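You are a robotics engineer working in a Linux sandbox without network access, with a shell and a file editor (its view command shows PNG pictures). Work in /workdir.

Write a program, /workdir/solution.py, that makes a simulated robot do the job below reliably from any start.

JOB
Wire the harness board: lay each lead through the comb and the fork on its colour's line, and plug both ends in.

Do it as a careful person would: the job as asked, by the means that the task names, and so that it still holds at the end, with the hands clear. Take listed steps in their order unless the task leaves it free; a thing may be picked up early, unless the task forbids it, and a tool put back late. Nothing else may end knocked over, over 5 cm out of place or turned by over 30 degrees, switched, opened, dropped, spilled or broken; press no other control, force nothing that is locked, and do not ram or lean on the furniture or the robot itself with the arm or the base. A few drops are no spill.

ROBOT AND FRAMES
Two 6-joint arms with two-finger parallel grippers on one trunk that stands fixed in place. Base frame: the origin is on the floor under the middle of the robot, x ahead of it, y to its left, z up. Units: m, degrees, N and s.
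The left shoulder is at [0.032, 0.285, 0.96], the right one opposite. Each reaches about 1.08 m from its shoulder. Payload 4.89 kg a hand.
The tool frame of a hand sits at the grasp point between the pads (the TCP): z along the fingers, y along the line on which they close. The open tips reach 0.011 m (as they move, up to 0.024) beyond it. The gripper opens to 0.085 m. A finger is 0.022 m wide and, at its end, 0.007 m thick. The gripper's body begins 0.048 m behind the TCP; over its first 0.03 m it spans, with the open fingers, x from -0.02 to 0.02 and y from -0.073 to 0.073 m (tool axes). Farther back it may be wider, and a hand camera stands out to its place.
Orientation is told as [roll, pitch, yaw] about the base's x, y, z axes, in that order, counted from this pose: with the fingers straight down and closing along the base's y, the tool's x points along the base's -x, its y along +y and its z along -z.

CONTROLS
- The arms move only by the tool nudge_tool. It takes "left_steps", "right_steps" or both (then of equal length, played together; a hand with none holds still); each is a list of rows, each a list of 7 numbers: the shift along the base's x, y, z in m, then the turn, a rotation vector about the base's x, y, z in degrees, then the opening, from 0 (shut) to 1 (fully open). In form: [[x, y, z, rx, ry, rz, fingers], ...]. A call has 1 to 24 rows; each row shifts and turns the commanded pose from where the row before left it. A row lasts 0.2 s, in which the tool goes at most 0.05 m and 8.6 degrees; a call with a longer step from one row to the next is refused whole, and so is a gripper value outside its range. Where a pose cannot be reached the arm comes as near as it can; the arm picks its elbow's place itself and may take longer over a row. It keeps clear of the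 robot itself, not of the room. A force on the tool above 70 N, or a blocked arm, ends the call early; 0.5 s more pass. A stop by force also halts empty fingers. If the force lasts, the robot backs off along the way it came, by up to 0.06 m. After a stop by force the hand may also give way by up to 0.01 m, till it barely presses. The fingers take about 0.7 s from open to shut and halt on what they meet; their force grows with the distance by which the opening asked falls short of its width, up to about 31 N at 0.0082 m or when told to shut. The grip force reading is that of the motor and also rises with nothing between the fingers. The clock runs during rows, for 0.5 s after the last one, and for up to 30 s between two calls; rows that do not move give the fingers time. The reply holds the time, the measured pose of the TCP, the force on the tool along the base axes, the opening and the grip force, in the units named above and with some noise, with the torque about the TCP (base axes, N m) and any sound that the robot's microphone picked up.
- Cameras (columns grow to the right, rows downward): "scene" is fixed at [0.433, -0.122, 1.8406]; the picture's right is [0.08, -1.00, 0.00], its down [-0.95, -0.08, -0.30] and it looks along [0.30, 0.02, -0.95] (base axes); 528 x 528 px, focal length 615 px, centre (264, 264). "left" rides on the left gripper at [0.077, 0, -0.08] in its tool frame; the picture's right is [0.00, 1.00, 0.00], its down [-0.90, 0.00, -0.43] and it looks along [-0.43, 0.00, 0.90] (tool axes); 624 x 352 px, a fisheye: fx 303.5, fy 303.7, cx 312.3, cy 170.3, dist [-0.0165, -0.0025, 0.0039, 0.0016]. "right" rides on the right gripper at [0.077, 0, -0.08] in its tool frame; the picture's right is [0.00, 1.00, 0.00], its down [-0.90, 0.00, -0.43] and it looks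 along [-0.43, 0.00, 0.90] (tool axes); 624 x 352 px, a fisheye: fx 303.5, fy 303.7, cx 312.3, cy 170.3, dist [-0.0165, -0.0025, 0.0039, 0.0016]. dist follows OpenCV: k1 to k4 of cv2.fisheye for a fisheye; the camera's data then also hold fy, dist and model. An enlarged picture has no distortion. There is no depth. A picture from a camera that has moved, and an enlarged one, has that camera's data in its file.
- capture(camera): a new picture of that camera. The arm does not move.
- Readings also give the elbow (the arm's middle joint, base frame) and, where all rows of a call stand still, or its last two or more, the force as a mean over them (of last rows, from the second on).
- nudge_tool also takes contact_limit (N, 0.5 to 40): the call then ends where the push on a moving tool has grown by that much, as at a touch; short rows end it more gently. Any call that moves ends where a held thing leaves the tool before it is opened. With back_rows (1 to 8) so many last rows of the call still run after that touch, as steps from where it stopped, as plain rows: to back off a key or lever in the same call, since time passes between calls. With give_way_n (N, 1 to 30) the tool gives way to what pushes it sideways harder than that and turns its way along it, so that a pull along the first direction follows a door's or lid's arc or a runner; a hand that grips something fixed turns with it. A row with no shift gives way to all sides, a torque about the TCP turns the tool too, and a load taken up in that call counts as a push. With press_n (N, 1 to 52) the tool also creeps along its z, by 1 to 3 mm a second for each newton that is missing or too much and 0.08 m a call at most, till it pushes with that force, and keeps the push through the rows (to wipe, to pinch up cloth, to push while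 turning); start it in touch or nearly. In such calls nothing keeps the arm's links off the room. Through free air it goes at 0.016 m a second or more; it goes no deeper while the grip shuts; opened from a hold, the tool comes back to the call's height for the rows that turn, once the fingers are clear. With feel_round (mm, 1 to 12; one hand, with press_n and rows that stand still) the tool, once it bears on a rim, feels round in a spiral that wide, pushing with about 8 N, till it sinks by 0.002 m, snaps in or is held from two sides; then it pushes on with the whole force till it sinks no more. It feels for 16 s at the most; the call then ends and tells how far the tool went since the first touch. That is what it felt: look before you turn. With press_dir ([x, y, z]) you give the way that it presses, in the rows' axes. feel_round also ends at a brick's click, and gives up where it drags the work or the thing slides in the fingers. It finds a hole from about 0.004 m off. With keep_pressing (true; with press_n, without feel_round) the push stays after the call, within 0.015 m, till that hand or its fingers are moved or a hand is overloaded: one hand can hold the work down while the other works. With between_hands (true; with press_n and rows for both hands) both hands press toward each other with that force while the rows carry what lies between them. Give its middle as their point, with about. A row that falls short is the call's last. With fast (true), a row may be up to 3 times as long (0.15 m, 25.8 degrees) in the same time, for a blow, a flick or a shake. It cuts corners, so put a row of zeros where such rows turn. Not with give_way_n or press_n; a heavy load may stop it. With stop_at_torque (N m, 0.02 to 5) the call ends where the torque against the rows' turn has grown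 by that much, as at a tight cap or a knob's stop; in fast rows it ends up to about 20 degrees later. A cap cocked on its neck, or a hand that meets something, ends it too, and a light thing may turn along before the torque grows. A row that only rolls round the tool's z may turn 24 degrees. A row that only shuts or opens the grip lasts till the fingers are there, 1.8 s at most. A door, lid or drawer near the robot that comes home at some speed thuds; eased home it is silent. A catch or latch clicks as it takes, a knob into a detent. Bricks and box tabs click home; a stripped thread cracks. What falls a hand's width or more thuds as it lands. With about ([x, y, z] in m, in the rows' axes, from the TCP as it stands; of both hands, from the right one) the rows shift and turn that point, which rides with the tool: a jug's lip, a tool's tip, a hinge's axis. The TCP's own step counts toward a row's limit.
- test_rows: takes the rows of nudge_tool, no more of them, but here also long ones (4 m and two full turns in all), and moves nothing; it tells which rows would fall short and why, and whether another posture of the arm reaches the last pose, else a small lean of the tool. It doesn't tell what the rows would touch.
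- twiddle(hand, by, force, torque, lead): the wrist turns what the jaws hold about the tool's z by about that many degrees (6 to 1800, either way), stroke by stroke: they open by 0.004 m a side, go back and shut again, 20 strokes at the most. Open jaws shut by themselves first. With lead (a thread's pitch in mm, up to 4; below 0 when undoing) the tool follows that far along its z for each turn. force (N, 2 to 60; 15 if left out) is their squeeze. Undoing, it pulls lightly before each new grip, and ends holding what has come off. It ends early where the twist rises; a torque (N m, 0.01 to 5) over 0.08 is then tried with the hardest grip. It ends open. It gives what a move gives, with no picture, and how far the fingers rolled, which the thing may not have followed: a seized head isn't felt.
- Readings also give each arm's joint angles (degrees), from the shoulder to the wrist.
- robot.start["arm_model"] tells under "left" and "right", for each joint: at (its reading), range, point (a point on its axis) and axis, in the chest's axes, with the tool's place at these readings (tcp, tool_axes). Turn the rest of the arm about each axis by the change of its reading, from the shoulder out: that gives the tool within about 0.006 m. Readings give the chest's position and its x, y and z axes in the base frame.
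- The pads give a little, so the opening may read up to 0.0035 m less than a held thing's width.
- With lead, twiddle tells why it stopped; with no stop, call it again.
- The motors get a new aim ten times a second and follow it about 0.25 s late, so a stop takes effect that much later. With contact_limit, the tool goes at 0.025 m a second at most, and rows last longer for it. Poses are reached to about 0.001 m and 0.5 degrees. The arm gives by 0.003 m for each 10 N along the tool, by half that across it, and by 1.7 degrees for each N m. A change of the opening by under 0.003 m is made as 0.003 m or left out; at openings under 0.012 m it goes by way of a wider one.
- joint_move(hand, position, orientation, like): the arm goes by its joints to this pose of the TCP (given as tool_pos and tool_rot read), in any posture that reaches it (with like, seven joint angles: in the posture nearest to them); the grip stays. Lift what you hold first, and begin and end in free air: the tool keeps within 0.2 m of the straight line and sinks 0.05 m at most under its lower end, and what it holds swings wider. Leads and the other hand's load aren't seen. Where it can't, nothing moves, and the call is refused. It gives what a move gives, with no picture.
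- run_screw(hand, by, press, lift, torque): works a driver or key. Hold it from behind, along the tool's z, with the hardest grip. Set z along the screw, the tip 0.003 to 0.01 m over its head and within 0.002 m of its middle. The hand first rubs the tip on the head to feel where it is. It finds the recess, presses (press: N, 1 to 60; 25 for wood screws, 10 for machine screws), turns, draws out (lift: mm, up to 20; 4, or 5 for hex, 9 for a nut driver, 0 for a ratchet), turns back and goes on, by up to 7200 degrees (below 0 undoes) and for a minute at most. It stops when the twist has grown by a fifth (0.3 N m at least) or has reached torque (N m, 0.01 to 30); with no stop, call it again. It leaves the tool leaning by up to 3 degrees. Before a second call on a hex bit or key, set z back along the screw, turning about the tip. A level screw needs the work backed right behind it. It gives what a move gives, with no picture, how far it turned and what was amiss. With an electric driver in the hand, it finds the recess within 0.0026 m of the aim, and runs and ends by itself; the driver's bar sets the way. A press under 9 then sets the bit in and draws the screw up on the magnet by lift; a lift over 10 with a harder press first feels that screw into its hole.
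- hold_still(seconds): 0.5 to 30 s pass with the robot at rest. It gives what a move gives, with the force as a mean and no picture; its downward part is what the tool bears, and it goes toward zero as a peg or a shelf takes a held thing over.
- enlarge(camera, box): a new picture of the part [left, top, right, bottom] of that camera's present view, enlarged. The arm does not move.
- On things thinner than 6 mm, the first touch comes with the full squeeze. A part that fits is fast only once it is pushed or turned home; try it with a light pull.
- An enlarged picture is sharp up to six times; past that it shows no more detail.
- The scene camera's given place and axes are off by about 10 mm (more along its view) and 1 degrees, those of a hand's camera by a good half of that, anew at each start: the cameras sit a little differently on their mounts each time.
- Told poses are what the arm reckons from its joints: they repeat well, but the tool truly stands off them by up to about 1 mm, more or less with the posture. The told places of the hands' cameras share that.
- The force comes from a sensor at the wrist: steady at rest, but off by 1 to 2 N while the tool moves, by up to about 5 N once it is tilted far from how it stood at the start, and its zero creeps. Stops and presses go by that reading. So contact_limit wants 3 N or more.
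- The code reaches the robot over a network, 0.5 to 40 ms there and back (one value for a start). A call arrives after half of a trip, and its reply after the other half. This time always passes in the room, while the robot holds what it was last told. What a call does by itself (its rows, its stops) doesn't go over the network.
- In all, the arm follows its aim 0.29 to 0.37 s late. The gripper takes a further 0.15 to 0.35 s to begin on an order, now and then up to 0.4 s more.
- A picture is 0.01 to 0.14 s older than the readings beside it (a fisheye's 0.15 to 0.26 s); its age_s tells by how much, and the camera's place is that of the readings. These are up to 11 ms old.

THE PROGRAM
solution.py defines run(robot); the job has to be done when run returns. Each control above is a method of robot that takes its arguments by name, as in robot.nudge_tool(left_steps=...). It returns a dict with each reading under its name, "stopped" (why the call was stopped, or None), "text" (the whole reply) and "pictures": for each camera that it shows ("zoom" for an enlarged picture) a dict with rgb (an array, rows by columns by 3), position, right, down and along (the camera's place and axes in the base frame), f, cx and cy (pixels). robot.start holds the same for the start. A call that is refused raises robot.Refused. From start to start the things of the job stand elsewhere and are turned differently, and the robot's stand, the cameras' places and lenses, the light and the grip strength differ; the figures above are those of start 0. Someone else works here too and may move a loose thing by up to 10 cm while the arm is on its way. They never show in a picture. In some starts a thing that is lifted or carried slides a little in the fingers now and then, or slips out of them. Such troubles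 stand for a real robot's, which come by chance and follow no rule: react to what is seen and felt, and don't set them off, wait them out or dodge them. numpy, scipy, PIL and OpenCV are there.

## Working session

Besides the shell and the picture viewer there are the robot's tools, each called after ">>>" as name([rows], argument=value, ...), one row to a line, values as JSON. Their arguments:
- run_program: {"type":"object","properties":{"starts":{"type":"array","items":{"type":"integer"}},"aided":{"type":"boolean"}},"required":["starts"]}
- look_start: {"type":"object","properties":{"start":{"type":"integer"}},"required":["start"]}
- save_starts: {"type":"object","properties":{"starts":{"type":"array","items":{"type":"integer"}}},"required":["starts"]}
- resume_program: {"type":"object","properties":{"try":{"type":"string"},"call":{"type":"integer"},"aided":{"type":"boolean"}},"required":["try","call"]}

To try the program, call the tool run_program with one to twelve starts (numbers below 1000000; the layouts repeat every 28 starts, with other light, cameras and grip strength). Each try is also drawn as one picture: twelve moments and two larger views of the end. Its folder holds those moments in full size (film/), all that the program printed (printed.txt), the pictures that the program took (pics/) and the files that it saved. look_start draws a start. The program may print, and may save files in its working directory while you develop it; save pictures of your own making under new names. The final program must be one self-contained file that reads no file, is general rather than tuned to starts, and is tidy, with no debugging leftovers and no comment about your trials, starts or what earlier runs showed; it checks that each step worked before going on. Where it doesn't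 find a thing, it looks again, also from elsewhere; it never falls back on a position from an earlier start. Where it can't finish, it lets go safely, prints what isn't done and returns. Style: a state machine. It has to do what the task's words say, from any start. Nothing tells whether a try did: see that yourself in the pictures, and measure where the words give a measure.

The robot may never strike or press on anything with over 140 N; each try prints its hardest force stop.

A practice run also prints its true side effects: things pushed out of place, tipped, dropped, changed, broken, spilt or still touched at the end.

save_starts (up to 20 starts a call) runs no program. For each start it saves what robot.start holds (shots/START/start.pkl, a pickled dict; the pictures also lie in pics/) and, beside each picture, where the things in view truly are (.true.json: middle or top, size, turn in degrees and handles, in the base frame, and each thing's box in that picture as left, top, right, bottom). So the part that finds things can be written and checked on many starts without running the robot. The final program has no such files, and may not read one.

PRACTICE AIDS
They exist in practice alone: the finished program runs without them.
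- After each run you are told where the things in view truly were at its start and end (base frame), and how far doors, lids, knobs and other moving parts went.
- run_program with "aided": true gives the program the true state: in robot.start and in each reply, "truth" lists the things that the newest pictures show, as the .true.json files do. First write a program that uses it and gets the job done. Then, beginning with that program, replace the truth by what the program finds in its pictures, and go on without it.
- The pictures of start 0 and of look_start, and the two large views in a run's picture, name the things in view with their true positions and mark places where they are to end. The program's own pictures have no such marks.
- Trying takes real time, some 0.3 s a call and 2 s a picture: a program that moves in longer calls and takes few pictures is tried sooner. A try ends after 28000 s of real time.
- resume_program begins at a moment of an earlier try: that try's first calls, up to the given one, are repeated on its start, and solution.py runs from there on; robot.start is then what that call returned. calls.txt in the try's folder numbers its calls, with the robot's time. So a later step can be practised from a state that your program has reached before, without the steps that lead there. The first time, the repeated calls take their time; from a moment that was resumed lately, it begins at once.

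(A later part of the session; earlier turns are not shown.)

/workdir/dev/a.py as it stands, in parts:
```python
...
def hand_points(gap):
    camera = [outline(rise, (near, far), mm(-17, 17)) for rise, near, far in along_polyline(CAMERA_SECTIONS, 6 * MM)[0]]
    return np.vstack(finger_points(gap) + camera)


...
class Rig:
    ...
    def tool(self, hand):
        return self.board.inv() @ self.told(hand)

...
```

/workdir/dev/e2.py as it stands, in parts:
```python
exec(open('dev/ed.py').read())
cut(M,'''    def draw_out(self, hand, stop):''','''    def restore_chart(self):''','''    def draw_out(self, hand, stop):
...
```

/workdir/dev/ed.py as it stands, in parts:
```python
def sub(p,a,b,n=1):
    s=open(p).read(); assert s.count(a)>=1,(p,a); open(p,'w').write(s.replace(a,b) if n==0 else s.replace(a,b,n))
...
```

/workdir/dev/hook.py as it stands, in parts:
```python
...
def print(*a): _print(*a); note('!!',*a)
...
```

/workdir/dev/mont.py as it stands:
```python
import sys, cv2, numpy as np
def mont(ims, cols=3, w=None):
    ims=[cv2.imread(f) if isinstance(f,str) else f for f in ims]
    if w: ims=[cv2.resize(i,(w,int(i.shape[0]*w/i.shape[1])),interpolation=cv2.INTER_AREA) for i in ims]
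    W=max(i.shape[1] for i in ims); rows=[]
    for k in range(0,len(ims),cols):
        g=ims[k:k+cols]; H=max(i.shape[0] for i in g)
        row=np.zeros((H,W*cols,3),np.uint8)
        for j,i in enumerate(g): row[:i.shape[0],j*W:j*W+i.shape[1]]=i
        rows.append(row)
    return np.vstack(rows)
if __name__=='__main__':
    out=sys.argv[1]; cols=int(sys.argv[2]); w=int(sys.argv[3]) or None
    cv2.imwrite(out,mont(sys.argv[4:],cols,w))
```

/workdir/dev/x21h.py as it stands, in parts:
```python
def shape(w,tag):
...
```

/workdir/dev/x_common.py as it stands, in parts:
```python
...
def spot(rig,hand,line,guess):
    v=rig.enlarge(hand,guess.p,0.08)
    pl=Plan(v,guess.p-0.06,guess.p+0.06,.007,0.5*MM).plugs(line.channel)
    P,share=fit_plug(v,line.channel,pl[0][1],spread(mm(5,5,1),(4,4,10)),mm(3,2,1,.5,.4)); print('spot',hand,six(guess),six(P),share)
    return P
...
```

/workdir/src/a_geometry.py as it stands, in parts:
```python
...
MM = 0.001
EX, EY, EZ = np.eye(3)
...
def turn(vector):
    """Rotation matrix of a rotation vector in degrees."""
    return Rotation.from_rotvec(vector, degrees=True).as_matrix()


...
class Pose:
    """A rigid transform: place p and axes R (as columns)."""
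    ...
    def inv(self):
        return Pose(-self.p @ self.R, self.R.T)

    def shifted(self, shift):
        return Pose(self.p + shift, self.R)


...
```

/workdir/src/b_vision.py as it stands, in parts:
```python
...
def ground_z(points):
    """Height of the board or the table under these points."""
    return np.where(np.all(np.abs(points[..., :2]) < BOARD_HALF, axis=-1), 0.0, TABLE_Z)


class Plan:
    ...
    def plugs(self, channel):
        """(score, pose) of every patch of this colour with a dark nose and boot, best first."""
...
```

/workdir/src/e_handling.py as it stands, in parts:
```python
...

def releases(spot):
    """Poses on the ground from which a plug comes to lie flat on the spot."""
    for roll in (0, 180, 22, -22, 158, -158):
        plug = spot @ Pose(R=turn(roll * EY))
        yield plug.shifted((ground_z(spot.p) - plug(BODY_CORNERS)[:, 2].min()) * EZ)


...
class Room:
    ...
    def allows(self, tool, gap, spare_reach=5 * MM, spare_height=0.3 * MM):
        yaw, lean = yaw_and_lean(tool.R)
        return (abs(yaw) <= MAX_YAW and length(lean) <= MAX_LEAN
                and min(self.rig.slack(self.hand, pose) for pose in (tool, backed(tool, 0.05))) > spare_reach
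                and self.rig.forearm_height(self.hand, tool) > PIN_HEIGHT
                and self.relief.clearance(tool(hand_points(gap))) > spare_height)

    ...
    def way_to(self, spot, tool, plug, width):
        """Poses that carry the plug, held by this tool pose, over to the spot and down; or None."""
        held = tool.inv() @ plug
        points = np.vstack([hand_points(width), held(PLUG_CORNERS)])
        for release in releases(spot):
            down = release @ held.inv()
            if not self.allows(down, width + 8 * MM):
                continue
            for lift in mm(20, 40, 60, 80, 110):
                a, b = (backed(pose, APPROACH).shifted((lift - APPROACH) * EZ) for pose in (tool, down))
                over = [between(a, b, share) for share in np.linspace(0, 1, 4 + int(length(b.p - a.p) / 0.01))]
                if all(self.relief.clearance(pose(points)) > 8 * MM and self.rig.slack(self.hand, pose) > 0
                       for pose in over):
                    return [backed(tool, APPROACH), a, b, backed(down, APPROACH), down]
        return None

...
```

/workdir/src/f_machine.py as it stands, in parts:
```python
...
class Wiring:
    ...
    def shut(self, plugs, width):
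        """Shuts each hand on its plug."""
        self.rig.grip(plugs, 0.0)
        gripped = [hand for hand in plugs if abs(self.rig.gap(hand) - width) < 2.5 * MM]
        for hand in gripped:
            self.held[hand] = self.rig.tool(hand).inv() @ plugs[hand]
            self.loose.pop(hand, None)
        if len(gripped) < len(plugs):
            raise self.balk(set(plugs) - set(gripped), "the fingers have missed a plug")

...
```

>>> run_program(starts=[8,10,7,9,11,12,13,14,15,16])

```text
start 8: the program ran to its end; ended at 470 s after 365 calls; force stops 0; side effects: none; picture: runs/048_start8/film.png
truly, at the start (base frame, m): sensor lead middle [0.943, -0.05, 0.743]; lead plug middle [0.943, 0.194, 0.747], turned 0.0 degrees; lead plug middle [0.943, -0.295, 0.747], turned 180.0 degrees; sensor lead middle [1.009, -0.017, 0.743]; lead plug middle [0.998, 0.264, 0.747], turned 2.0 degrees; lead plug middle [1.019, -0.299, 0.747], turned -178.0 degrees; sensor lead middle [0.887, -0.025, 0.743]; lead plug middle [0.886, 0.257, 0.747], turned 0.0 degrees; lead plug middle [0.887, -0.307, 0.747], turned -180.0 degrees; sensor lead middle [0.658, -0.067, 0.743]; lead plug middle [0.67, 0.177, 0.747], turned -3.0 degrees; lead plug middle [0.645, -0.311, 0.747], turned 177.0 degrees
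truly, at the end (base frame, m): sensor lead middle [0.834, -0.032, 0.758]; lead plug middle [0.838, 0.192, 0.772], turned 0.0 degrees; lead plug middle [0.846, -0.227, 0.772], turned 180.0 degrees; sensor lead middle [0.785, -0.073, 0.759]; lead plug middle [0.798, 0.192, 0.772], turned 0.0 degrees; lead plug middle [0.801, -0.302, 0.772], turned 180.0 degrees; sensor lead middle [0.772, -0.073, 0.758]; lead plug middle [0.758, 0.192, 0.771], turned 0.0 degrees; lead plug middle [0.755, -0.302, 0.771], turned 179.0 degrees; sensor lead middle [0.721, -0.031, 0.758]; lead plug middle [0.719, 0.191, 0.772], turned 2.0 degrees; lead plug middle [0.71, -0.227, 0.772], turned -180.0 degrees
green: a plug has slipped out of the fingers
green: a plug has slipped out of the fingers
green: a plug has slipped out of the fingers
All four leads are wired.

start 10: the program ran to its end; ended at 762 s after 505 calls; force stops 0; side effects: none; picture: runs/048_start10/film.png
truly, at the start (base frame, m): sensor lead middle [1.033, -0.034, 0.744]; lead plug middle [0.983, 0.204, 0.747], turned 1.0 degrees; lead plug middle [1.079, -0.272, 0.747], turned 179.0 degrees; sensor lead middle [1.037, -0.085, 0.743]; lead plug middle [1.023, 0.196, 0.747], turned 4.0 degrees; lead plug middle [1.047, -0.366, 0.747], turned -178.0 degrees; sensor lead middle [0.953, 0.113, 0.743]; lead plug middle [0.938, 0.394, 0.747], turned 3.0 degrees; lead plug middle [0.967, -0.169, 0.747], turned -177.0 degrees; sensor lead middle [0.701, -0.049, 0.743]; lead plug middle [0.705, 0.196, 0.747], turned -1.0 degrees; lead plug middle [0.696, -0.293, 0.747], turned 179.0 degrees
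truly, at the end (base frame, m): sensor lead middle [0.881, 0.019, 0.758]; lead plug middle [0.888, 0.242, 0.771], turned -1.0 degrees; lead plug middle [0.896, -0.177, 0.772], turned 180.0 degrees; sensor lead middle [0.842, -0.021, 0.76]; lead plug middle [0.848, 0.242, 0.772], turned 0.0 degrees; lead plug middle [0.851, -0.252, 0.771], turned 180.0 degrees; sensor lead middle [0.808, -0.023, 0.758]; lead plug middle [0.805, -0.252, 0.771], turned 180.0 degrees; lead plug middle [0.808, 0.241, 0.771], turned 1.0 degrees; sensor lead middle [0.771, 0.019, 0.758]; lead plug middle [0.768, 0.242, 0.772], turned 1.0 degrees; lead plug middle [0.76, -0.177, 0.771], turned -180.0 degrees
green: a plug has slipped out of the fingers
green: a plug has slipped out of the fingers
green: a plug has slipped out of the fingers
yellow: a plug has slipped out of the fingers
yellow: a plug is not where it was
yellow: a plug is not where it was
All four leads are wired.

start 7: the program ran to its end; ended at 737 s after 498 calls; force stops 0; side effects: none; picture: runs/048_start7/film.png
truly, at the start (base frame, m): sensor lead middle [0.991, -0.05, 0.743]; lead plug middle [0.993, 0.194, 0.747], turned 0.0 degrees; lead plug middle [0.98, -0.295, 0.747], turned 174.0 degrees; sensor lead middle [1.006, -0.166, 0.743]; lead plug middle [1.018, 0.116, 0.747], turned -3.0 degrees; lead plug middle [0.993, -0.448, 0.747], turned 177.0 degrees; sensor lead middle [0.957, -0.032, 0.743]; lead plug middle [0.955, 0.25, 0.747], turned 0.0 degrees; lead plug middle [0.958, -0.314, 0.747], turned -180.0 degrees; sensor lead middle [0.697, -0.069, 0.743]; lead plug middle [0.708, 0.175, 0.747], turned -3.0 degrees; lead plug middle [0.686, -0.313, 0.747], turned 177.0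 degrees
truly, at the end (base frame, m): sensor lead middle [0.886, -0.03, 0.758]; lead plug middle [0.896, -0.227, 0.772], turned 180.0 degrees; lead plug middle [0.888, 0.192, 0.772], turned 0.0 degrees; sensor lead middle [0.847, -0.072, 0.758]; lead plug middle [0.848, 0.192, 0.772], turned 0.0 degrees; lead plug middle [0.851, -0.302, 0.772], turned -180.0 degrees; sensor lead middle [0.815, -0.071, 0.758]; lead plug middle [0.808, 0.192, 0.772], turned 0.0 degrees; lead plug middle [0.805, -0.302, 0.772], turned 180.0 degrees; sensor lead middle [0.772, -0.029, 0.758]; lead plug middle [0.76, -0.227, 0.772], turned -179.0 degrees; lead plug middle [0.768, 0.192, 0.772], turned 0.0 degrees
green: a plug has slipped out of the fingers
red: a plug has slipped out of the fingers
red: a plug has slipped out of the fingers
red: a plug does not stay where it is put
All four leads are wired.

start 9: the program ran to its end; ended at 566 s after 436 calls; force stops 0; side effects: none; picture: runs/048_start9/film.png
truly, at the start (base frame, m): sensor lead middle [0.993, -0.05, 0.743]; lead plug middle [0.993, 0.194, 0.747], turned 0.0 degrees; lead plug middle [0.993, -0.294, 0.747], turned 180.0 degrees; sensor lead middle [1.064, -0.123, 0.743]; lead plug middle [1.083, 0.158, 0.747], turned -4.0 degrees; lead plug middle [1.043, -0.405, 0.747], turned 176.0 degrees; sensor lead middle [0.957, -0.102, 0.743]; lead plug middle [0.939, 0.18, 0.747], turned 3.0 degrees; lead plug middle [0.974, -0.383, 0.747], turned -177.0 degrees; sensor lead middle [0.678, -0.066, 0.743]; lead plug middle [0.675, 0.179, 0.747], turned 1.0 degrees; lead plug middle [0.68, -0.31, 0.747], turned -179.0 degrees
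truly, at the end (base frame, m): sensor lead middle [0.879, -0.029, 0.758]; lead plug middle [0.888, 0.192, 0.772], turned 0.0 degrees; lead plug middle [0.896, -0.227, 0.772], turned 180.0 degrees; sensor lead middle [0.839, -0.068, 0.758]; lead plug middle [0.848, 0.192, 0.772], turned 0.0 degrees; lead plug middle [0.851, -0.302, 0.771], turned -180.0 degrees; sensor lead middle [0.814, -0.07, 0.758]; lead plug middle [0.808, 0.192, 0.772], turned 0.0 degrees; lead plug middle [0.805, -0.302, 0.771], turned 180.0 degrees; sensor lead middle [0.767, -0.032, 0.758]; lead plug middle [0.768, 0.192, 0.772], turned 1.0 degrees; lead plug middle [0.76, -0.227, 0.771], turned 180.0 degrees
green: the held thing left the tool
while freeing the right hand: stopped in row 1 (right hand): the force on the tool changed by as much as was asked; the commanded pose now lies on the row's line, as far along as the tool got
green: a plug has slipped out of the fingers
green: the plug does not go home in the holder
while freeing the right hand: there is no room
All four leads are wired.

start 11: the program ran to its end; ended at 698 s after 543 calls; force stops 0; side effects: none; picture: runs/048_start11/film.png
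truly, at the start (base frame, m): sensor lead middle [0.944, 0.037, 0.743]; lead plug middle [0.941, 0.281, 0.747], turned 1.0 degrees; lead plug middle [0.948, -0.208, 0.747], turned -179.0 degrees; sensor lead middle [0.986, 0.079, 0.743]; lead plug middle [0.972, 0.36, 0.747], turned 3.0 degrees; lead plug middle [0.999, -0.203, 0.747], turned -177.0 degrees; sensor lead middle [0.886, -0.003, 0.743]; lead plug middle [0.884, 0.279, 0.747], turned 0.0 degrees; lead plug middle [0.888, -0.285, 0.747], turned -180.0 degrees; sensor lead middle [0.648, 0.021, 0.743]; lead plug middle [0.647, 0.265, 0.747], turned 0.0 degrees; lead plug middle [0.647, -0.224, 0.747], turned 180.0 degrees
truly, at the end (base frame, m): sensor lead middle [0.829, 0.02, 0.758]; lead plug middle [0.838, 0.242, 0.772], turned -1.0 degrees; lead plug middle [0.846, -0.177, 0.772], turned 180.0 degrees; sensor lead middle [0.79, -0.019, 0.758]; lead plug middle [0.798, 0.242, 0.772], turned 0.0 degrees; lead plug middle [0.801, -0.252, 0.772], turned 179.0 degrees; sensor lead middle [0.764, -0.023, 0.76]; lead plug middle [0.758, 0.242, 0.772], turned 1.0 degrees; lead plug middle [0.755, -0.252, 0.772], turned 180.0 degrees; sensor lead middle [0.72, 0.019, 0.758]; lead plug middle [0.717, 0.241, 0.772], turned -2.0 degrees; lead plug middle [0.71, -0.177, 0.772], turned -180.0 degrees
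yellow: a plug has slipped out of the fingers
yellow: the held thing left the tool
while freeing the left hand: a plug has slipped out of the fingers
yellow: a plug has slipped out of the fingers
yellow: the plug has slid too far in the fingers
while freeing the left hand: there is no room
yellow: the plug has slid too far in the fingers
while freeing the right hand: there is no room
yellow: the plug does not go home in the holder
yellow: the plug does not go home in the holder
All four leads are wired.

start 12: the program ran to its end; ended at 580 s after 418 calls; force stops 0; side effects: none; picture: runs/048_start12/film.png
truly, at the start (base frame, m): sensor lead middle [0.943, -0.05, 0.743]; lead plug middle [0.943, 0.194, 0.747], turned 0.0 degrees; lead plug middle [0.943, -0.295, 0.747], turned 180.0 degrees; sensor lead middle [0.979, -0.05, 0.743]; lead plug middle [0.979, 0.232, 0.747], turned 0.0 degrees; lead plug middle [0.979, -0.332, 0.747], turned 180.0 degrees; sensor lead middle [0.896, -0.085, 0.743]; lead plug middle [0.909, 0.196, 0.747], turned -3.0 degrees; lead plug middle [0.882, -0.367, 0.747], turned 177.0 degrees; sensor lead middle [0.65, 0.064, 0.743]; lead plug middle [0.635, 0.308, 0.747], turned 3.0 degrees; lead plug middle [0.665, -0.18, 0.747], turned -177.0 degrees
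truly, at the end (base frame, m): sensor lead middle [0.834, -0.031, 0.758]; lead plug middle [0.846, -0.227, 0.772], turned 180.0 degrees; lead plug middle [0.838, 0.192, 0.772], turned 0.0 degrees; sensor lead middle [0.776, -0.056, 0.761]; lead plug middle [0.798, 0.192, 0.772], turned 0.0 degrees; lead plug middle [0.801, -0.302, 0.772], turned 180.0 degrees; sensor lead middle [0.766, -0.073, 0.758]; lead plug middle [0.758, 0.192, 0.772], turned 0.0 degrees; lead plug middle [0.755, -0.302, 0.772], turned 179.0 degrees; sensor lead middle [0.721, -0.031, 0.757]; lead plug middle [0.718, 0.191, 0.771], turned 0.0 degrees; lead plug middle [0.71, -0.227, 0.772], turned -180.0 degrees
yellow: the held thing left the tool
while freeing the left hand: a plug has slipped out of the fingers
red: a plug has slipped out of the fingers
red: a plug lies where it cannot be taken
All four leads are wired.

start 13: the program ran to its end; ended at 605 s after 452 calls; force stops 0; side effects: none; picture: runs/048_start13/film.png
truly, at the start (base frame, m): sensor lead middle [0.943, 0.0, 0.743]; lead plug middle [0.943, 0.245, 0.747], turned 0.0 degrees; lead plug middle [0.943, -0.244, 0.747], turned 180.0 degrees; sensor lead middle [0.904, 0.129, 0.744]; lead plug middle [0.86, 0.402, 0.747], turned 16.0 degrees; lead plug middle [1.003, -0.118, 0.747], turned -136.0 degrees; sensor lead middle [0.888, -0.02, 0.743]; lead plug middle [0.883, 0.262, 0.749], turned -1.0 degrees; lead plug middle [0.899, -0.302, 0.747], turned -178.0 degrees; sensor lead middle [0.67, 0.019, 0.743]; lead plug middle [0.666, 0.264, 0.747], turned 1.0 degrees; lead plug middle [0.674, -0.225, 0.747], turned -179.0 degrees
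truly, at the end (base frame, m): sensor lead middle [0.835, 0.018, 0.758]; lead plug middle [0.838, 0.242, 0.772], turned -1.0 degrees; lead plug middle [0.846, -0.177, 0.772], turned 179.0 degrees; sensor lead middle [0.776, -0.006, 0.761]; lead plug middle [0.798, 0.242, 0.772], turned 0.0 degrees; lead plug middle [0.801, -0.252, 0.772], turned 180.0 degrees; sensor lead middle [0.763, -0.025, 0.759]; lead plug middle [0.755, -0.252, 0.772], turned 178.0 degrees; lead plug middle [0.757, 0.241, 0.772], turned -3.0 degrees; sensor lead middle [0.721, 0.019, 0.758]; lead plug middle [0.718, 0.242, 0.772], turned 0.0 degrees; lead plug middle [0.71, -0.177, 0.772], turned -180.0 degrees
yellow: a plug has slipped out of the fingers
yellow: a plug is not where it was
yellow: a plug is not where it was
blue: a plug has slipped out of the fingers
blue: stopped in row 1 (left hand): the force on the tool changed by as much as was asked; the commanded pose now lies on the row's line, as far along as the tool got
while freeing the left hand: a plug has slipped out of the fingers
All four leads are wired.

start 14: the program ran to its end; ended at 394 s after 301 calls; force stops 0; side effects: none; picture: runs/048_start14/film.png
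truly, at the start (base frame, m): sensor lead middle [0.943, 0.0, 0.743]; lead plug middle [0.943, 0.244, 0.747], turned 0.0 degrees; lead plug middle [0.943, -0.245, 0.747], turned 180.0 degrees; sensor lead middle [0.959, 0.121, 0.743]; lead plug middle [0.953, 0.403, 0.747], turned 1.0 degrees; lead plug middle [0.964, -0.161, 0.747], turned -179.0 degrees; sensor lead middle [0.901, 0.04, 0.743]; lead plug middle [0.917, 0.322, 0.747], turned -3.0 degrees; lead plug middle [0.885, -0.241, 0.747], turned 177.0 degrees; sensor lead middle [0.637, -0.038, 0.743]; lead plug middle [0.63, 0.207, 0.747], turned 1.0 degrees; lead plug middle [0.643, -0.282, 0.747], turned -179.0 degrees
truly, at the end (base frame, m): sensor lead middle [0.834, 0.018, 0.758]; lead plug middle [0.838, 0.242, 0.771], turned -1.0 degrees; lead plug middle [0.846, -0.177, 0.771], turned 179.0 degrees; sensor lead middle [0.778, -0.008, 0.76]; lead plug middle [0.798, 0.241, 0.771], turned 0.0 degrees; lead plug middle [0.801, -0.252, 0.771], turned 180.0 degrees; sensor lead middle [0.772, -0.024, 0.757]; lead plug middle [0.758, 0.242, 0.772], turned 0.0 degrees; lead plug middle [0.755, -0.252, 0.771], turned 179.0 degrees; sensor lead middle [0.721, 0.019, 0.758]; lead plug middle [0.718, 0.242, 0.771], turned 1.0 degrees; lead plug middle [0.71, -0.177, 0.771], turned -180.0 degrees
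blue: a plug has slipped out of the fingers
All four leads are wired.

start 15: the program ran to its end; ended at 548 s after 357 calls; force stops 0; side effects: none; picture: runs/048_start15/film.png
truly, at the start (base frame, m): sensor lead middle [0.945, 0.039, 0.743]; lead plug middle [0.944, 0.284, 0.747], turned 0.0 degrees; lead plug middle [0.946, -0.205, 0.747], turned -180.0 degrees; sensor lead middle [0.978, 0.01, 0.743]; lead plug middle [0.992, 0.291, 0.747], turned -3.0 degrees; lead plug middle [0.963, -0.272, 0.747], turned 177.0 degrees; sensor lead middle [0.898, -0.096, 0.743]; lead plug middle [0.916, 0.186, 0.747], turned -8.0 degrees; lead plug middle [0.871, -0.376, 0.747], turned 168.0 degrees; sensor lead middle [0.655, 0.105, 0.743]; lead plug middle [0.638, 0.349, 0.747], turned 4.0 degrees; lead plug middle [0.671, -0.139, 0.747], turned -176.0 degrees
truly, at the end (base frame, m): sensor lead middle [0.836, 0.019, 0.758]; lead plug middle [0.846, -0.177, 0.772], turned 179.0 degrees; lead plug middle [0.838, 0.242, 0.772], turned -1.0 degrees; sensor lead middle [0.797, -0.026, 0.758]; lead plug middle [0.801, -0.252, 0.772], turned -180.0 degrees; lead plug middle [0.798, 0.242, 0.772], turned 0.0 degrees; sensor lead middle [0.772, -0.024, 0.76]; lead plug middle [0.758, 0.242, 0.772], turned 0.0 degrees; lead plug middle [0.755, -0.252, 0.772], turned 180.0 degrees; sensor lead middle [0.721, 0.019, 0.758]; lead plug middle [0.718, 0.242, 0.772], turned 0.0 degrees; lead plug middle [0.71, -0.177, 0.772], turned -180.0 degrees
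red: a plug has slipped out of the fingers
red: a plug has slipped out of the fingers
blue: a plug has slipped out of the fingers
All four leads are wired.

start 16: the program ran to its end; ended at 593 s after 427 calls; force stops 0; side effects: none; picture: runs/048_start16/film.png
truly, at the start (base frame, m): sensor lead middle [0.909, -0.108, 0.745]; lead plug middle [0.928, 0.132, 0.747], turned 4.0 degrees; lead plug middle [0.873, -0.348, 0.747], turned 175.0 degrees; sensor lead middle [0.971, -0.027, 0.743]; lead plug middle [0.978, 0.255, 0.747], turned -1.0 degrees; lead plug middle [0.964, -0.309, 0.747], turned 179.0 degrees; sensor lead middle [0.896, 0.07, 0.743]; lead plug middle [0.9, 0.351, 0.747], turned 0.0 degrees; lead plug middle [0.896, -0.211, 0.747], turned 177.0 degrees; sensor lead middle [0.649, 0.008, 0.743]; lead plug middle [0.64, 0.252, 0.747], turned 2.0 degrees; lead plug middle [0.656, -0.237, 0.747], turned -178.0 degrees
truly, at the end (base frame, m): sensor lead middle [0.829, 0.02, 0.758]; lead plug middle [0.838, 0.241, 0.771], turned -1.0 degrees; lead plug middle [0.846, -0.177, 0.771], turned 180.0 degrees; sensor lead middle [0.802, -0.025, 0.758]; lead plug middle [0.798, 0.241, 0.771], turned 0.0 degrees; lead plug middle [0.801, -0.252, 0.771], turned 180.0 degrees; sensor lead middle [0.752, -0.024, 0.757]; lead plug middle [0.755, -0.252, 0.771], turned 179.0 degrees; lead plug middle [0.758, 0.241, 0.771], turned 0.0 degrees; sensor lead middle [0.721, 0.019, 0.758]; lead plug middle [0.718, 0.242, 0.771], turned 0.0 degrees; lead plug middle [0.71, -0.177, 0.771], turned -180.0 degrees
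yellow: a plug has slipped out of the fingers
yellow: a plug is not where it was
yellow: a plug is not where it was
yellow: a plug has slipped out of the fingers
yellow: a plug has slipped out of the fingers
All four leads are wired.
```

```bash
cd /workdir; ls runs/048_start10 runs/048_start10/film; cat dev/sn.py | head -20; for s in 10 13 16; do echo "=== $s"; grep -B12 -A1 'not where it was' runs/048_start$s/out.txt | grep -v ' mv n' | cut -c1-260 | head -14; done
```

```text
runs/048_start10:
calls.txt
film
film.png
log
out.txt
pics
printed.txt
solution.py

runs/048_start10/film:
00_0s.png
01_27s.png
02_52s.png
03_102s.png
04_127s.png
05_177s.png
06_227s.png
07_288s.png
08_360s.png
09_509s.png
10_629s.png
11_762s.png
import cv2,glob,sys,numpy as np
sys.path.insert(0,'/workdir/dev')
from mont import mont
fs=sorted(glob.glob('/workdir/runs/%s/snap_*%s.png'%(sys.argv[1],sys.argv[2])))
ims=[cv2.imread(f) for f in fs]
if sys.argv[2]=='scene': ims=[cv2.resize(i[:330,:],None,fx=1.2,fy=1.2) for i in ims]
for f,i in zip(fs,ims): cv2.putText(i,f.split('snap_')[1][:3],(5,20),0,0.7,(0,0,255),2)
cv2.imwrite('/workdir/view/%s.png'%(sys.argv[4] if len(sys.argv)>4 else 'a'),mont(ims,int(sys.argv[3]),None))
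=== 10
!! yellow: a plug has slipped out of the fingers
== n198 t327 recover yellow
== n198 t327 survey yellow
   bench {'red': ([[155, 204, 90], [252, -274, -90]], 0.6), 'blue': ([[194, 195, 96], [220, -368, -87]], 1.6), 'yellow': ([[-11, -330, -93]], 0.0)} chart [271.5  52.   -5.4] []
== n208 t330 look yellow
     best_plug_fit n210 [ -22.2 -326.5   21.1   -3.6  -27.1   -1.6] share 0.54
     best_plug_fit n212 [  -9.1 -335.6    1.    -1.7   10.9   -7.2] share 0.44
     best_plug_fit n214 [ -11.4 -329.9   -5.     0.     0.   177. ] share 0.00
!! yellow: a plug is not where it was
== n214 t342 recover yellow
--
== n217 t345 survey yellow
   bench {'red': ([[155, 204, 90], [252, -274, -90]], 0.6), 'blue': ([[194, 195, 96], [220, -368, -87]], 1.6), 'yellow': ([[-11, -330, -93]], 0.0)} chart [271.   51.   -5.2] []
== n227 t348 look yellow
=== 13
!! yellow: a plug has slipped out of the fingers
== n144 t188 recover yellow
== n144 t188 survey yellow
   bench {'red': ([[165, 245, 90], [165, -244, -90]], 1.6), 'blue': ([[82, 403, 105], [227, -119, -45]], 0.6), 'yellow': ([[-8, -343, -93]], 0.0)} chart [259.   51.   -3.9] []
== n154 t192 look yellow
     best_plug_fit n156 [ -15.9 -325.9   23.4  -14.3  -19.3    5. ] share 0.53
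     best_plug_fit n158 [  -2.9 -332.3    2.    -0.1    8.9   -4.4] share 0.45
     best_plug_fit n160 [  -8.3 -342.8   -5.     0.     0.   177. ] share 0.00
!! yellow: a plug is not where it was
== n160 t204 recover yellow
--
== n163 t206 survey yellow
   bench {'red': ([[165, 245, 90], [165, -244, -90]], 1.6), 'blue': ([[82, 403, 105], [227, -119, -45]], 0.6), 'yellow': ([[-8, -343, -93]], 0.0)} chart [259.   51.   -3.9] []
== n173 t209 look yellow
=== 16
!! yellow: a plug has slipped out of the fingers
== n178 t236 recover yellow
== n178 t236 survey yellow
   bench {'blue': ([[199, 255, 90], [186, -310, -93]], 0.6), 'yellow': ([[-17, -329, -93]], 0.0)} chart [263.   90.5  -2.8] []
== n188 t239 look yellow
     best_plug_fit n190 [ -18.3 -333.9   -1.1   26.5   23.9  172.4] share 0.12
     best_plug_fit n192 [ -18.2 -337.4    2.7   -9.2    8.9   -9.7] share 0.45
     best_plug_fit n194 [ -43.9 -335.6   -0.4    7.    83.9    2.1] share 0.52
!! yellow: a plug is not where it was
== n194 t251 recover yellow
--
== n197 t254 survey yellow
   bench {'blue': ([[199, 255, 90], [186, -310, -93]], 0.6), 'yellow': ([[-17, -329, -93]], 0.0)} chart [263.   90.5  -2.8] []
== n207 t257 look yellow
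```

```bash
cd /workdir; for s in 9 11; do echo "=== $s"; grep -B16 -A3 -E 'does not go home|slid too far' runs/048_start$s/out.txt | cut -c1-190 | head -75; done
```

```text
=== 9
       mv n139 r [ -69.8 -149.3   37.2] err [ 0.2 -0.5 -0.1] F [-0.1 -0.4 -0.5] gap 18.1
     best_plug_fit n140 [  0.5   1.5 -18.   -6.7  -8.9  -0.9] share 0.71
       mv n141 r [ -70.1 -159.7   37.1] err [-0.3  0.  -0.1] F [-0.7  0.4 -0. ] gap 18.1
     n142 stopped in row 10 (right hand): the force on the tool changed by as much as was asked; the | None
       mv n142 r [ -70.5 -162.4   38.6] err [-0.7 24.3  1.4] F [-2.3  1.9  1.8] gap 18.1
       mv n143 r [ -69.4 -150.2   35.2] err [ 0.4 -1.5 -2. ] F [-0.3 -0.5 -0.4] gap 18.1
     best_plug_fit n144 [  0.4   1.6 -18.2  -6.2  -8.2  -1.3] share 0.75
       mv n145 r [ -69.5 -159.7   37.8] err [ 0.2 -0.   0.4] F [-0.6  0.  -0.3] gap 18.1
     n146 stopped in row 9 (right hand): the force on the tool changed by as much as was asked; the  | None
       mv n146 r [ -70.5 -162.2   38.8] err [-0.8 24.5  1.4] F [-1.   3.1  0.6] gap 18.1
       mv n147 r [ -69.1 -149.1   36.6] err [ 0.6 -0.4 -0.8] F [-0.2 -0.7 -0.3] gap 18.1
     best_plug_fit n148 [  0.6   2.2 -18.7  -5.7  -7.5  -1.5] share 0.75
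       mv n149 r [ -69.2 -159.    37.3] err [ 0.2  0.3 -0.8] F [-0.3  0.8  0.4] gap 18.1
     n150 stopped in row 10 (right hand): the force on the tool changed by as much as was asked; the | None
       mv n150 r [ -69.9 -162.4   38.9] err [-0.5 23.9  0.8] F [0.2 2.3 0.1] gap 18.1
       mv n151 r [ -69.3 -148.9   37.8] err [ 0.1 -0.6 -0.3] F [-0.8 -0.8 -0.2] gap 18.1
!! green: the plug does not go home in the holder
== n151 t189 recover green
!! while freeing the right hand: there is no room
     n152 stopped in row 1 (right hand): the force on the tool changed by as much as was asked; the  | None
=== 11
!! yellow: a plug has slipped out of the fingers
== n169 t223 recover yellow
== n169 t223 survey yellow
       mv n170 l [-397.1  500.3  298.5] err [ 0.2  0.1 -0.1] F [ 0.4 -0.6  0.2] gap 24.8 r [-397.5 -498.8  299.5] err [1.1 1.  0.9] F [0.1 0.1 0.5] gap 24.8
   bench {'red': ([[163, 282, 90], [170, -208, -87]], 0.6), 'blue': ([[193, 361, 93], [221, -203, -87]], 0.6), 'yellow': ([[-15, 239, 99], [116, -260, 15]], 0.0)} chart [267.   52.5   5.3] [
== n179 t228 look yellow
       mv n180 l [-15.5 237.8  91. ] err [-0.8 -0.8 -1. ] F [-0.  -0.3  0.3] gap 24.8 r [ 115.3 -260.6   79.3] err [-0.4 -0.5 -0.7] F [-0.9  0.2 -0.1] gap 24.8
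     best_plug_fit n181 [-17.9 235.2  23.2  -6.8  -3.1   4.4] share 0.96
== n181 t234 unplug yellow
       mv n182 l [-19.5 236.9  54.1] err [ 0.5 -0.1  0.3] F [ 0.5 -0.2  0.3] gap 24.8
       mv n183 l [-19.8 236.9  38.5] err [ 0.2 -0.1  0.7] F [-0.3 -0.3  0.2] gap 24.8
       mv n184 l [-19.8 236.7  38.5] err [-0.  -0.2 -0. ] F [-0.3 -0.8  0.4] gap 18.0
     n185  | pop
       mv n185 l [-20.  213.3  36.9] err [ 0.   0.3 -0.9] F [-0.3  0.1 -0.2] gap 18.0
== n185 t242 plug_junction yellow
     best_plug_fit n186 [ -0.5  -1.7 -15.7  -6.5   0.2   0. ] share 1.00
!! yellow: the plug has slid too far in the fingers
== n186 t242 recover yellow
!! while freeing the left hand: there is no room
     n187 stopped in row 1 (left hand): the force on the tool changed by as much as was asked; the c | None
--
     cord_offset n245 ch2 y-110 1.7
     cord_offset n247 ch2 y-110 0.5
     cord_offset n245 ch2 y-110 -0.1
     cord_offset n247 ch2 y-110 -0.2
== n247 t320 plug_holder yellow
     best_plug_fit n248 [ -0.7   1.9 -18.  -12.   15.1  -0.3] share 0.62
       mv n249 r [ -19.4 -235.    35.7] err [ 0.2 -0.2 -0.2] F [-0.9 -0.4  0.6] gap 18.0
     n250 stopped in row 9 (right hand): the force on the tool changed by as much as was asked; the  | None
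       mv n250 r [ -19.2 -236.3   36.7] err [ 0.4 25.5  0.8] F [-0.6  2.2  2.8] gap 18.0
       mv n251 r [ -19.8 -224.2   34.6] err [-0.2 -0.4 -1.3] F [-1.  -1.7  0.9] gap 18.0
     best_plug_fit n252 [ -0.3   1.6 -17.3 -12.2  14.9  -0.2] share 0.64
       mv n253 r [ -19.4 -235.1   36.2] err [ 0.1 -0.   0.6] F [-1.  -0.2  0.8] gap 18.0
     n254 stopped in row 8 (right hand): the force on the tool changed by as much as was asked; the  | None
       mv n254 r [ -19.1 -236.2   36.6] err [ 0.4 25.9  1. ] F [-1.1  2.9  2.1] gap 18.0
       mv n255 r [ -19.4 -225.    34.6] err [ 0.1 -0.9 -1. ] F [-0.7 -2.   0.7] gap 18.0
     best_plug_fit n256 [ -0.1   1.  -17.3 -12.7  14.7   0. ] share 0.64
!! yellow: the plug has slid too far in the fingers
== n256 t330 recover yellow
!! while freeing the right hand: there is no room
     n257 stopped in row 1 (right hand): the force on the tool changed by as much as was asked; the  | None
--
       mv n297 r [ -20.9 -226.1   38. ] err [ 0.5 -0.3  0.7] F [-1.2 -0.5  0.9] gap 18.0
     best_plug_fit n298 [ -0.9   3.3 -19.   -0.8   7.6   2.4] share 0.91
       mv n299 r [ -22.  -236.5   37.4] err [-0.4 -0.1 -0.3] F [-0.9  0.7  0.9] gap 18.0
     n300 stopped in row 9 (right hand): the force on the tool changed by as much as was asked; the  | None
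       mv n300 r [ -21.7 -239.3   37.9] err [-0.1 24.1  0.2] F [-0.3  3.9  0.2] gap 18.0
       mv n301 r [ -21.4 -225.6   37.1] err [ 0.3 -0.2 -0.6] F [-1.4 -0.6  0.4] gap 18.0
     best_plug_fit n302 [ -0.9   3.1 -18.8  -0.9   6.7   2.9] share 0.92
       mv n303 r [ -22.3 -236.8   37.9] err [-0.3 -0.1  0.3] F [-0.6 -0.3  0.3] gap 18.0
     n304 stopped in row 9 (right hand): the force on the tool changed by as much as was asked; the  | None
       mv n304 r [ -22.1 -239.7   38.2] err [-0.2 24.   0.6] F [-0.2  2.   1.7] gap 18.0
       mv n305 r [ -22.2 -226.3   36.6] err [-0.2 -0.6 -1. ] F [-1.2 -1.5  0.9] gap 18.0
     best_plug_fit n306 [ -1.1   2.7 -18.7  -0.9   6.2   3. ] share 0.92
       mv n307 r [ -22.  -236.9   37.7] err [0.1 0.1 0.1] F [-1.4  0.6  0.6] gap 18.0
     n308 stopped in row 9 (right hand): the force on the tool changed by as much as was asked; the  | None
       mv n308 r [ -21.8 -239.7   38.6] err [ 0.3 24.3  1. ] F [-0.7  2.   0.5] gap 18.0
       mv n309 r [ -22.2 -226.2   37. ] err [-0.  -0.2 -0.6] F [-0.3 -1.5  0.6] gap 18.0
!! yellow: the plug does not go home in the holder
== n309 t397 recover yellow
       mv n310 r [  -6.1 -229.3   42.1] err [-0.8 -0.5  0.6] F [-1.1 -0.3  1. ] gap 18.0
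     n311 stopped in row 7 (right hand): the force on the tool changed by as much as was asked; the  | None
--
       mv n351 r [ -20.4 -227.2   35.6] err [ 0.1 -0.8 -0.4] F [-1.3 -0.7  1. ] gap 18.0
     best_plug_fit n352 [ -0.5   1.9 -17.8  -2.7  10.6   1.5] share 0.71
       mv n353 r [ -20.5 -237.1   36.2] err [ 0.2  0.3 -0.3] F [-0.  -0.4  0.5] gap 18.0
     n354 stopped in row 9 (right hand): the force on the tool changed by as much as was asked; the  | None
       mv n354 r [ -20.5 -238.5   37. ] err [ 0.2 25.9  0.5] F [-1.3  2.6  0.5] gap 18.0
       mv n355 r [ -20.8 -226.9   35.6] err [-0.1 -0.5 -0.9] F [-1.5 -0.4  0.3] gap 18.0
     best_plug_fit n356 [ -0.7   2.2 -18.   -2.5  10.    2.1] share 0.74
       mv n357 r [ -20.5 -237.3   36.6] err [ 0.5 -0.   0. ] F [-1.2 -0.5  0.8] gap 18.0
     n358 stopped in row 9 (right hand): the force on the tool changed by as much as was asked; the  | None
       mv n358 r [ -20.9 -238.9   36.9] err [ 0.1 25.4  0.3] F [-0.6  1.5  0.4] gap 18.0
       mv n359 r [ -21.8 -226.8   35.8] err [-0.7 -0.5 -0.8] F [-0.9 -0.9  0.3] gap 18.0
     best_plug_fit n360 [ -0.8   2.2 -18.3  -2.    9.3   2.7] share 0.79
```

```bash
cd /workdir; cat dev/v.py; python3 dev/v.py 048_start11 4 1600 248 298 352 186; cp view/a.png view/b.png; python3 dev/v.py 048_start9 4 1600 140 144; cp view/a.png view/c.png; python3 dev/v.py 048_start10 4 1600 210 212 214; python3 - <<'EOF'
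import cv2,numpy as np
ims=[cv2.imread('/workdir/view/%s.png'%n) for n in 'bca']
w=max(i.shape[1] for i in ims); ims=[np.pad(i,((0,0),(0,w-i.shape[1]),(0,0))) for i in ims]
im=np.vstack(ims); s=1500/im.shape[1]; cv2.imwrite('/workdir/view/a.png',cv2.resize(im,None,fx=s,fy=s,interpolation=cv2.INTER_AREA))
EOF
```

```text
"""v.py RUNDIR COLS WIDTH n n n  -> view/a.png"""
import sys,pickle,cv2,glob
sys.path.insert(0,'/workdir/dev')
from mont import mont
d='/workdir/runs/'+sys.argv[1]; ims=[]
for n in sys.argv[4:]:
    name,(pic,cam,fing),tools=pickle.load(open(d+'/log/v%03d.pkl'%int(n),'rb'))
    im=pic['rgb'][...,::-1].copy(); cv2.putText(im,n,(4,40),0,1.4,(255,0,255),3); ims.append(im)
cv2.imwrite('/workdir/view/a.png',mont(ims,int(sys.argv[2]),int(sys.argv[3]) or None))
```

View /workdir/view/a.png

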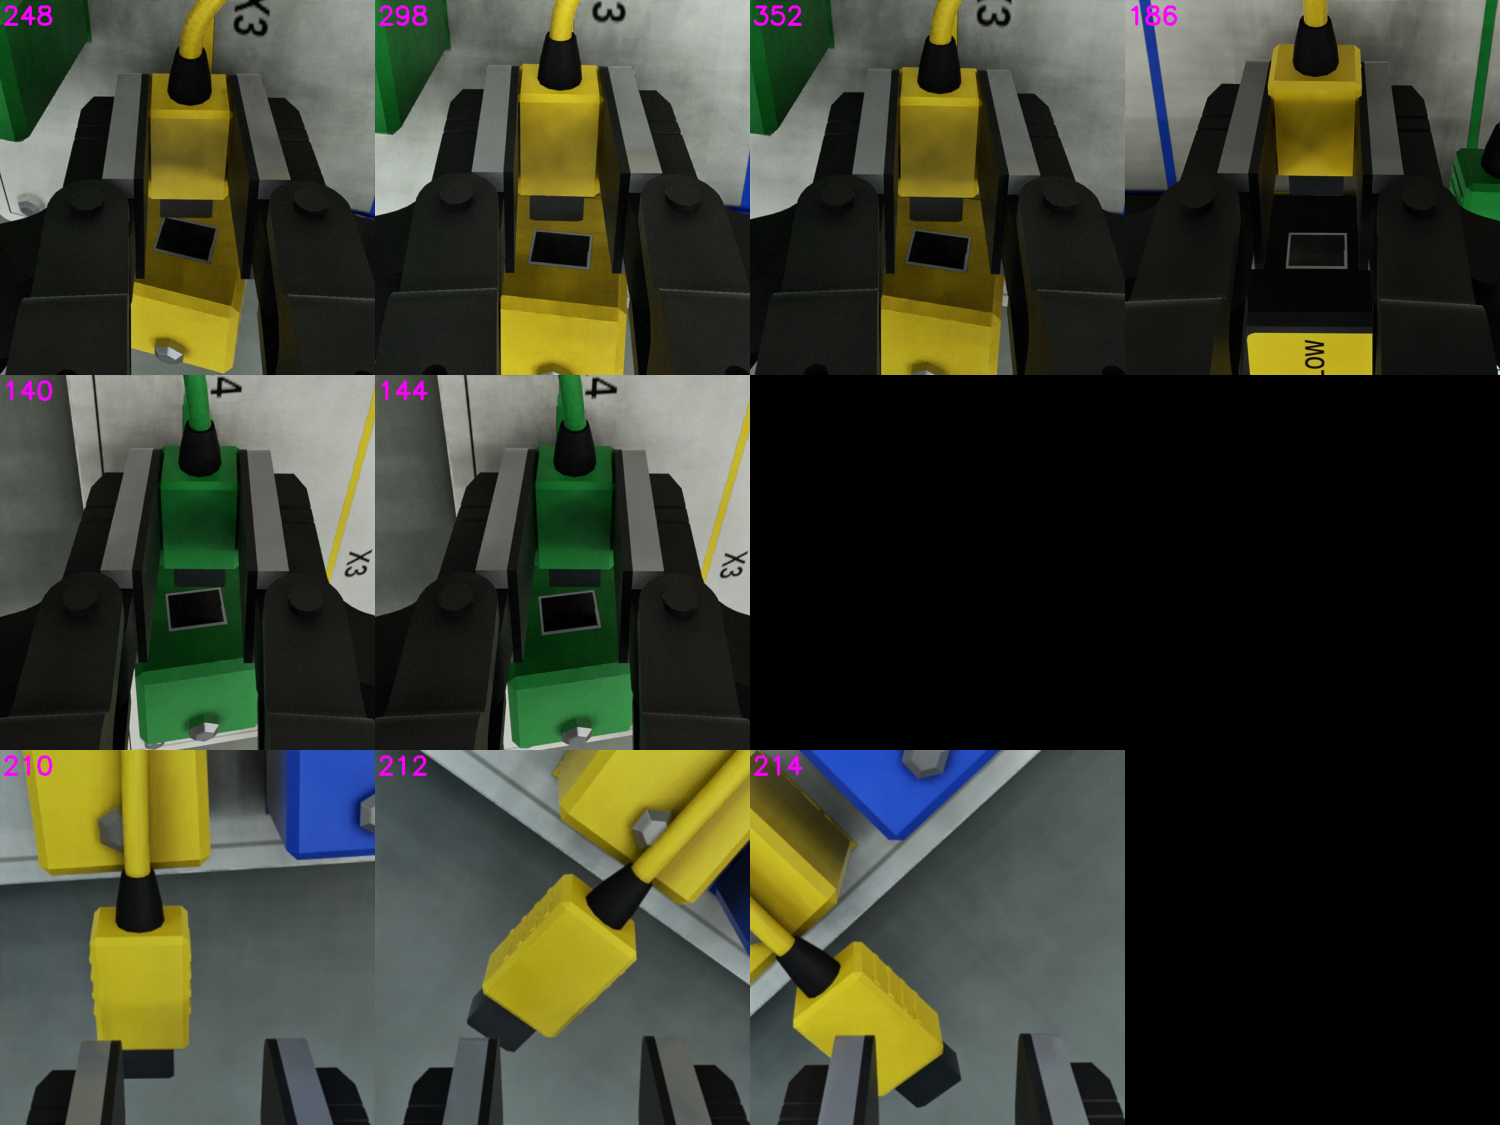

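```bash
cd /workdir; cat > /tmp/e3.py <<'EOF'
exec(open('dev/ed.py').read())
sub(H,'''def releases(spot):''','''def squared(held):
    """A plug's pose in the tool frame once the pads have squared it up and centred it."""
    axis = held.R[:, np.abs(held.R[1]).argmax()]
    return Pose(held.p * (1, 0, 1), turn(np.degrees(np.cross(axis * np.sign(axis[1]), EY))) @ held.R)


def releases(spot):''')
sub(M,'self.held[hand] = self.rig.tool(hand).inv() @ plugs[hand]','self.held[hand] = squared(self.rig.tool(hand).inv() @ plugs[hand])')
sub(H,'''            down = release @ held.inv()
            if not self.allows(down, width + 8 * MM):''','''            down = release @ held.inv()
            sunk = ground_z(spot.p) + 0.5 * MM - down(hand_points(width + 8 * MM))[:, 2].min()
            down = down.shifted(np.clip(sunk, 0.0, 5 * MM) * EZ)
            if not self.allows(down, width + 8 * MM):''')
EOF
python3 /tmp/e3.py; cat src/a_geometry.py | sed -n 1,215p
```

```text
"""Wires the harness board with two arms.

The board is found with the scene camera and then serves as the target on which
all three cameras are calibrated.  Each lead is taken by both plugs, plugged into
the junction, laid through the comb and its fork, and plugged into its holder.

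Board frame: origin in the middle of the board's top face, y along the board
toward the junction, x across it toward the red line, z up.
Plug frame: origin in the middle of the body, y toward the nose, z through the
wide faces.  Lengths are in metres and angles in degrees.
"""
import collections
import contextlib
import functools
import itertools
import math

import cv2
import numpy as np
from scipy import ndimage, sparse
from scipy.optimize import least_squares
from scipy.sparse.csgraph import dijkstra
from scipy.spatial import ConvexHull, KDTree
from scipy.spatial.transform import Rotation

MM = 0.001
EX, EY, EZ = np.eye(3)


# --------------------------------------------------------------------------
# Geometry
# --------------------------------------------------------------------------

def turn(vector):
    """Rotation matrix of a rotation vector in degrees."""
    return Rotation.from_rotvec(vector, degrees=True).as_matrix()


def turn_vector(matrix):
    return Rotation.from_matrix(matrix).as_rotvec(degrees=True)


def unit(vector):
    return vector / np.maximum(np.linalg.norm(vector, axis=-1, keepdims=True), 1e-12)


def length(vector):
    return float(np.linalg.norm(vector))


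def level(vector):
    return vector * (1.0, 1.0, 0.0)


def bearing(vector):
    return math.degrees(math.atan2(vector[1], vector[0]))


def mm(*values):
    return np.array(values, float) * MM


class Pose:
    """A rigid transform: place p and axes R (as columns)."""

    def __init__(self, p=(0.0, 0.0, 0.0), R=np.eye(3)):
        self.p, self.R = np.array(p, float), np.array(R, float)

    @staticmethod
    def of(six):
        return Pose(six[:3], turn(six[3:]))

    def six(self):
        return np.r_[self.p, turn_vector(self.R)]

    def __matmul__(self, other):
        return Pose(self(other.p), self.R @ other.R)

    def __call__(self, points):
        return np.asarray(points) @ self.R.T + self.p

    def inv(self):
        return Pose(-self.p @ self.R, self.R.T)

    def shifted(self, shift):
        return Pose(self.p + shift, self.R)


def flat_plug(middle, heading):
    """Pose of a plug that lies flat with its nose toward this bearing."""
    return Pose(middle, turn((heading - 90) * EZ))


def spread(metres, degrees):
    """Standard deviations of a small rigid motion."""
    return np.r_[np.broadcast_to(metres, 3), np.broadcast_to(degrees, 3)].astype(float)


def robust_fit(residuals, start, sigma, scale):
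    """Gauss-Newton with Cauchy weights and a zero-mean Gaussian prior."""
    x = np.array(start, float)
    steps = np.diag(sigma * 1e-3)
    for _ in range(5):
        r = residuals(x)
        J = np.column_stack([(residuals(x + step) - r) / 1e-3 for step in steps])
        weight = 1.0 / (scale ** 2 + r ** 2)
        x -= sigma * np.linalg.solve(J.T @ (J * weight[:, None]) + np.eye(len(x)),
                                     J.T @ (weight * r) + x / sigma)
    return x


def box_corners(low, high):
    return np.array(list(itertools.product(*zip(low, high))))


# --------------------------------------------------------------------------
# Dimensions of the board, a lead, a finger and the wiring chart
# --------------------------------------------------------------------------

BENCH_HEIGHTS = (0.55, 0.95)
BENCH_AREA = (mm(-220, -620), mm(400, 620))
BOARD_HALF = mm(95, 309.3)
TABLE_Z = -12 * MM
JUNCTION_BOX = (mm(-79, 254, 0), mm(79, 296, 38))
PORT_Z = 20 * MM
COMB_Y = 74.7 * MM
SLOT_PITCH = 18 * MM
PIN_HEIGHT = 42 * MM
PIN_RADIUS = 2.5 * MM
BODY_HALF = mm(9, 13, 7)
BODY_CHAMFER = 1.2 * MM
BOOT_END = mm(0, -23, 0)
CORD_RADIUS = 2 * MM
FULL_GAP = 85 * MM
FINGERTIP = 24 * MM
FINGER_WIDTH = 22 * MM
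CHART_HALF, CHART_LEAN, CHART_MIDDLE = 210 * MM, 26.0, mm(70, 0, 0)


class Line:
    """One colour's way over the board: port, comb slot, fork, holder.

    Beyond the fork, its spare cord has room at an angle to one side: the bow, counted toward x.
    """

    def __init__(self, name, channel, xs, ys, cord_length, bow):
        port_x, slot_x, fork_x, holder_x = mm(*xs)
        fork_y, bend_y, holder_y = mm(*ys)
        self.name, self.channel, self.cord_length, self.bow = name, channel, cord_length, bow
        self.comb = np.array([slot_x, COMB_Y, 0.0])
        self.fork = np.array([fork_x, fork_y, 0.0])
        self.mouth = {"junction": Pose([port_x, JUNCTION_BOX[0][1], PORT_Z]),
                      "holder": Pose([holder_x, holder_y, PORT_Z], turn(180 * EZ))}
        self.label = np.array([port_x, 273.4 * MM, JUNCTION_BOX[1][2]])
        self.holder_box = (np.array([holder_x, holder_y, 0.0]) + mm(-16, -32, 0),
                           np.array([holder_x, holder_y, 0.0]) + mm(16, 0, 36))
        self.holder = np.mean(self.holder_box, axis=0)
        self.printed = np.array([(x, y, 0.0) for x, y in (
            (port_x, JUNCTION_BOX[0][1]), (port_x, 189.4 * MM), (slot_x, COMB_Y + 35 * MM),
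            (slot_x, COMB_Y - 30 * MM), (fork_x, fork_y + 30 * MM), (fork_x, fork_y - 30 * MM),
            (holder_x, bend_y), (holder_x, holder_y))])

    def seat(self, end):
        """Pose of a plug that is home at this end."""
        return self.mouth[end] @ Pose(-BODY_HALF[1] * EY)


LINES = [Line("red", 0, (60, 27, 62, 68), (-45.0, -140, -189.9), 0.443, 25),
         Line("blue", 1, (20, 9, 20, 23), (-109.6, -215, -264.3), 0.518, -10),
         Line("yellow", 2, (-20, -9, -20, -23), (-109.6, -215, -264.3), 0.518, 10),
         Line("green", 3, (-60, -27, -62, -68), (-45.0, -140, -189.9), 0.443, -25)]
WHITE, DARK = 4, 5
PINS = np.unique(np.round([slot + side * SLOT_PITCH / 2 * EX for line in LINES
                           for slot in (line.comb, line.fork) for side in (-1, 1)], 6), axis=0)
BLOCKS = [JUNCTION_BOX] + [line.holder_box for line in LINES]


def along_polyline(corners, spacing, margin=0.0):
    """Evenly spaced points on a polyline, away from its corners, and their tangents."""
    points, tangents = [], []
    for a, b in zip(corners[:-1], corners[1:]):
        span = length(b - a)
        for s in np.linspace(margin, span - margin, max(2, round(span / spacing))):
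            points.append(a + unit(b - a) * s)
            tangents.append(unit(b - a))
    return np.array(points), np.array(tangents)


def rectangle(middle, u, v):
    return np.array([middle + a * u + b * v for a, b in ((-1, -1), (1, -1), (1, 1), (-1, 1), (-1, -1))])


class Marks:
    """Sample points of one printed stripe or edge of the board."""

    def __init__(self, corners, spacing, margin, channel, width, facing=EZ):
        self.points, self.tangents = along_polyline(corners, spacing, margin)
        self.channel, self.width, self.facing = channel, width, facing


def board_marks():
    marks = [Marks(rectangle(np.zeros(3), 89 * MM * EX, 303.25 * MM * EY), 12 * MM, 8 * MM, DARK, 0.5 * MM)]
    for line in LINES:
        marks.append(Marks(line.printed, 7 * MM, 7 * MM, line.channel, 2.4 * MM))
        marks.append(Marks(rectangle(line.label, 15.15 * MM * EX, 15.15 * MM * EY),
                           5 * MM, 5 * MM, line.channel, None))
        for mouth in line.mouth.values():
            marks.append(Marks(rectangle(mouth.p, 7 * MM * EX, 5 * MM * EZ), 2 * MM, 1.5 * MM,
                               WHITE, 0.8 * MM, -mouth.R[:, 1]))
    return marks


MARKS = board_marks()
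BODY_CORNERS = np.array([sign * (BODY_HALF - BODY_CHAMFER * (1 - axis))
                         for sign in box_corners([-1] * 3, [1] * 3) for axis in np.eye(3)])
```

```bash
cd /workdir; ls runs/048_start10/pics | tail -3; python3 - <<'EOF'
import cv2
im=cv2.imread('/workdir/runs/048_start10/film.png'); print(im.shape)
EOF
```

```text
548_zoom.png
550_zoom.json
550_zoom.png
(1000, 1280, 3)
```

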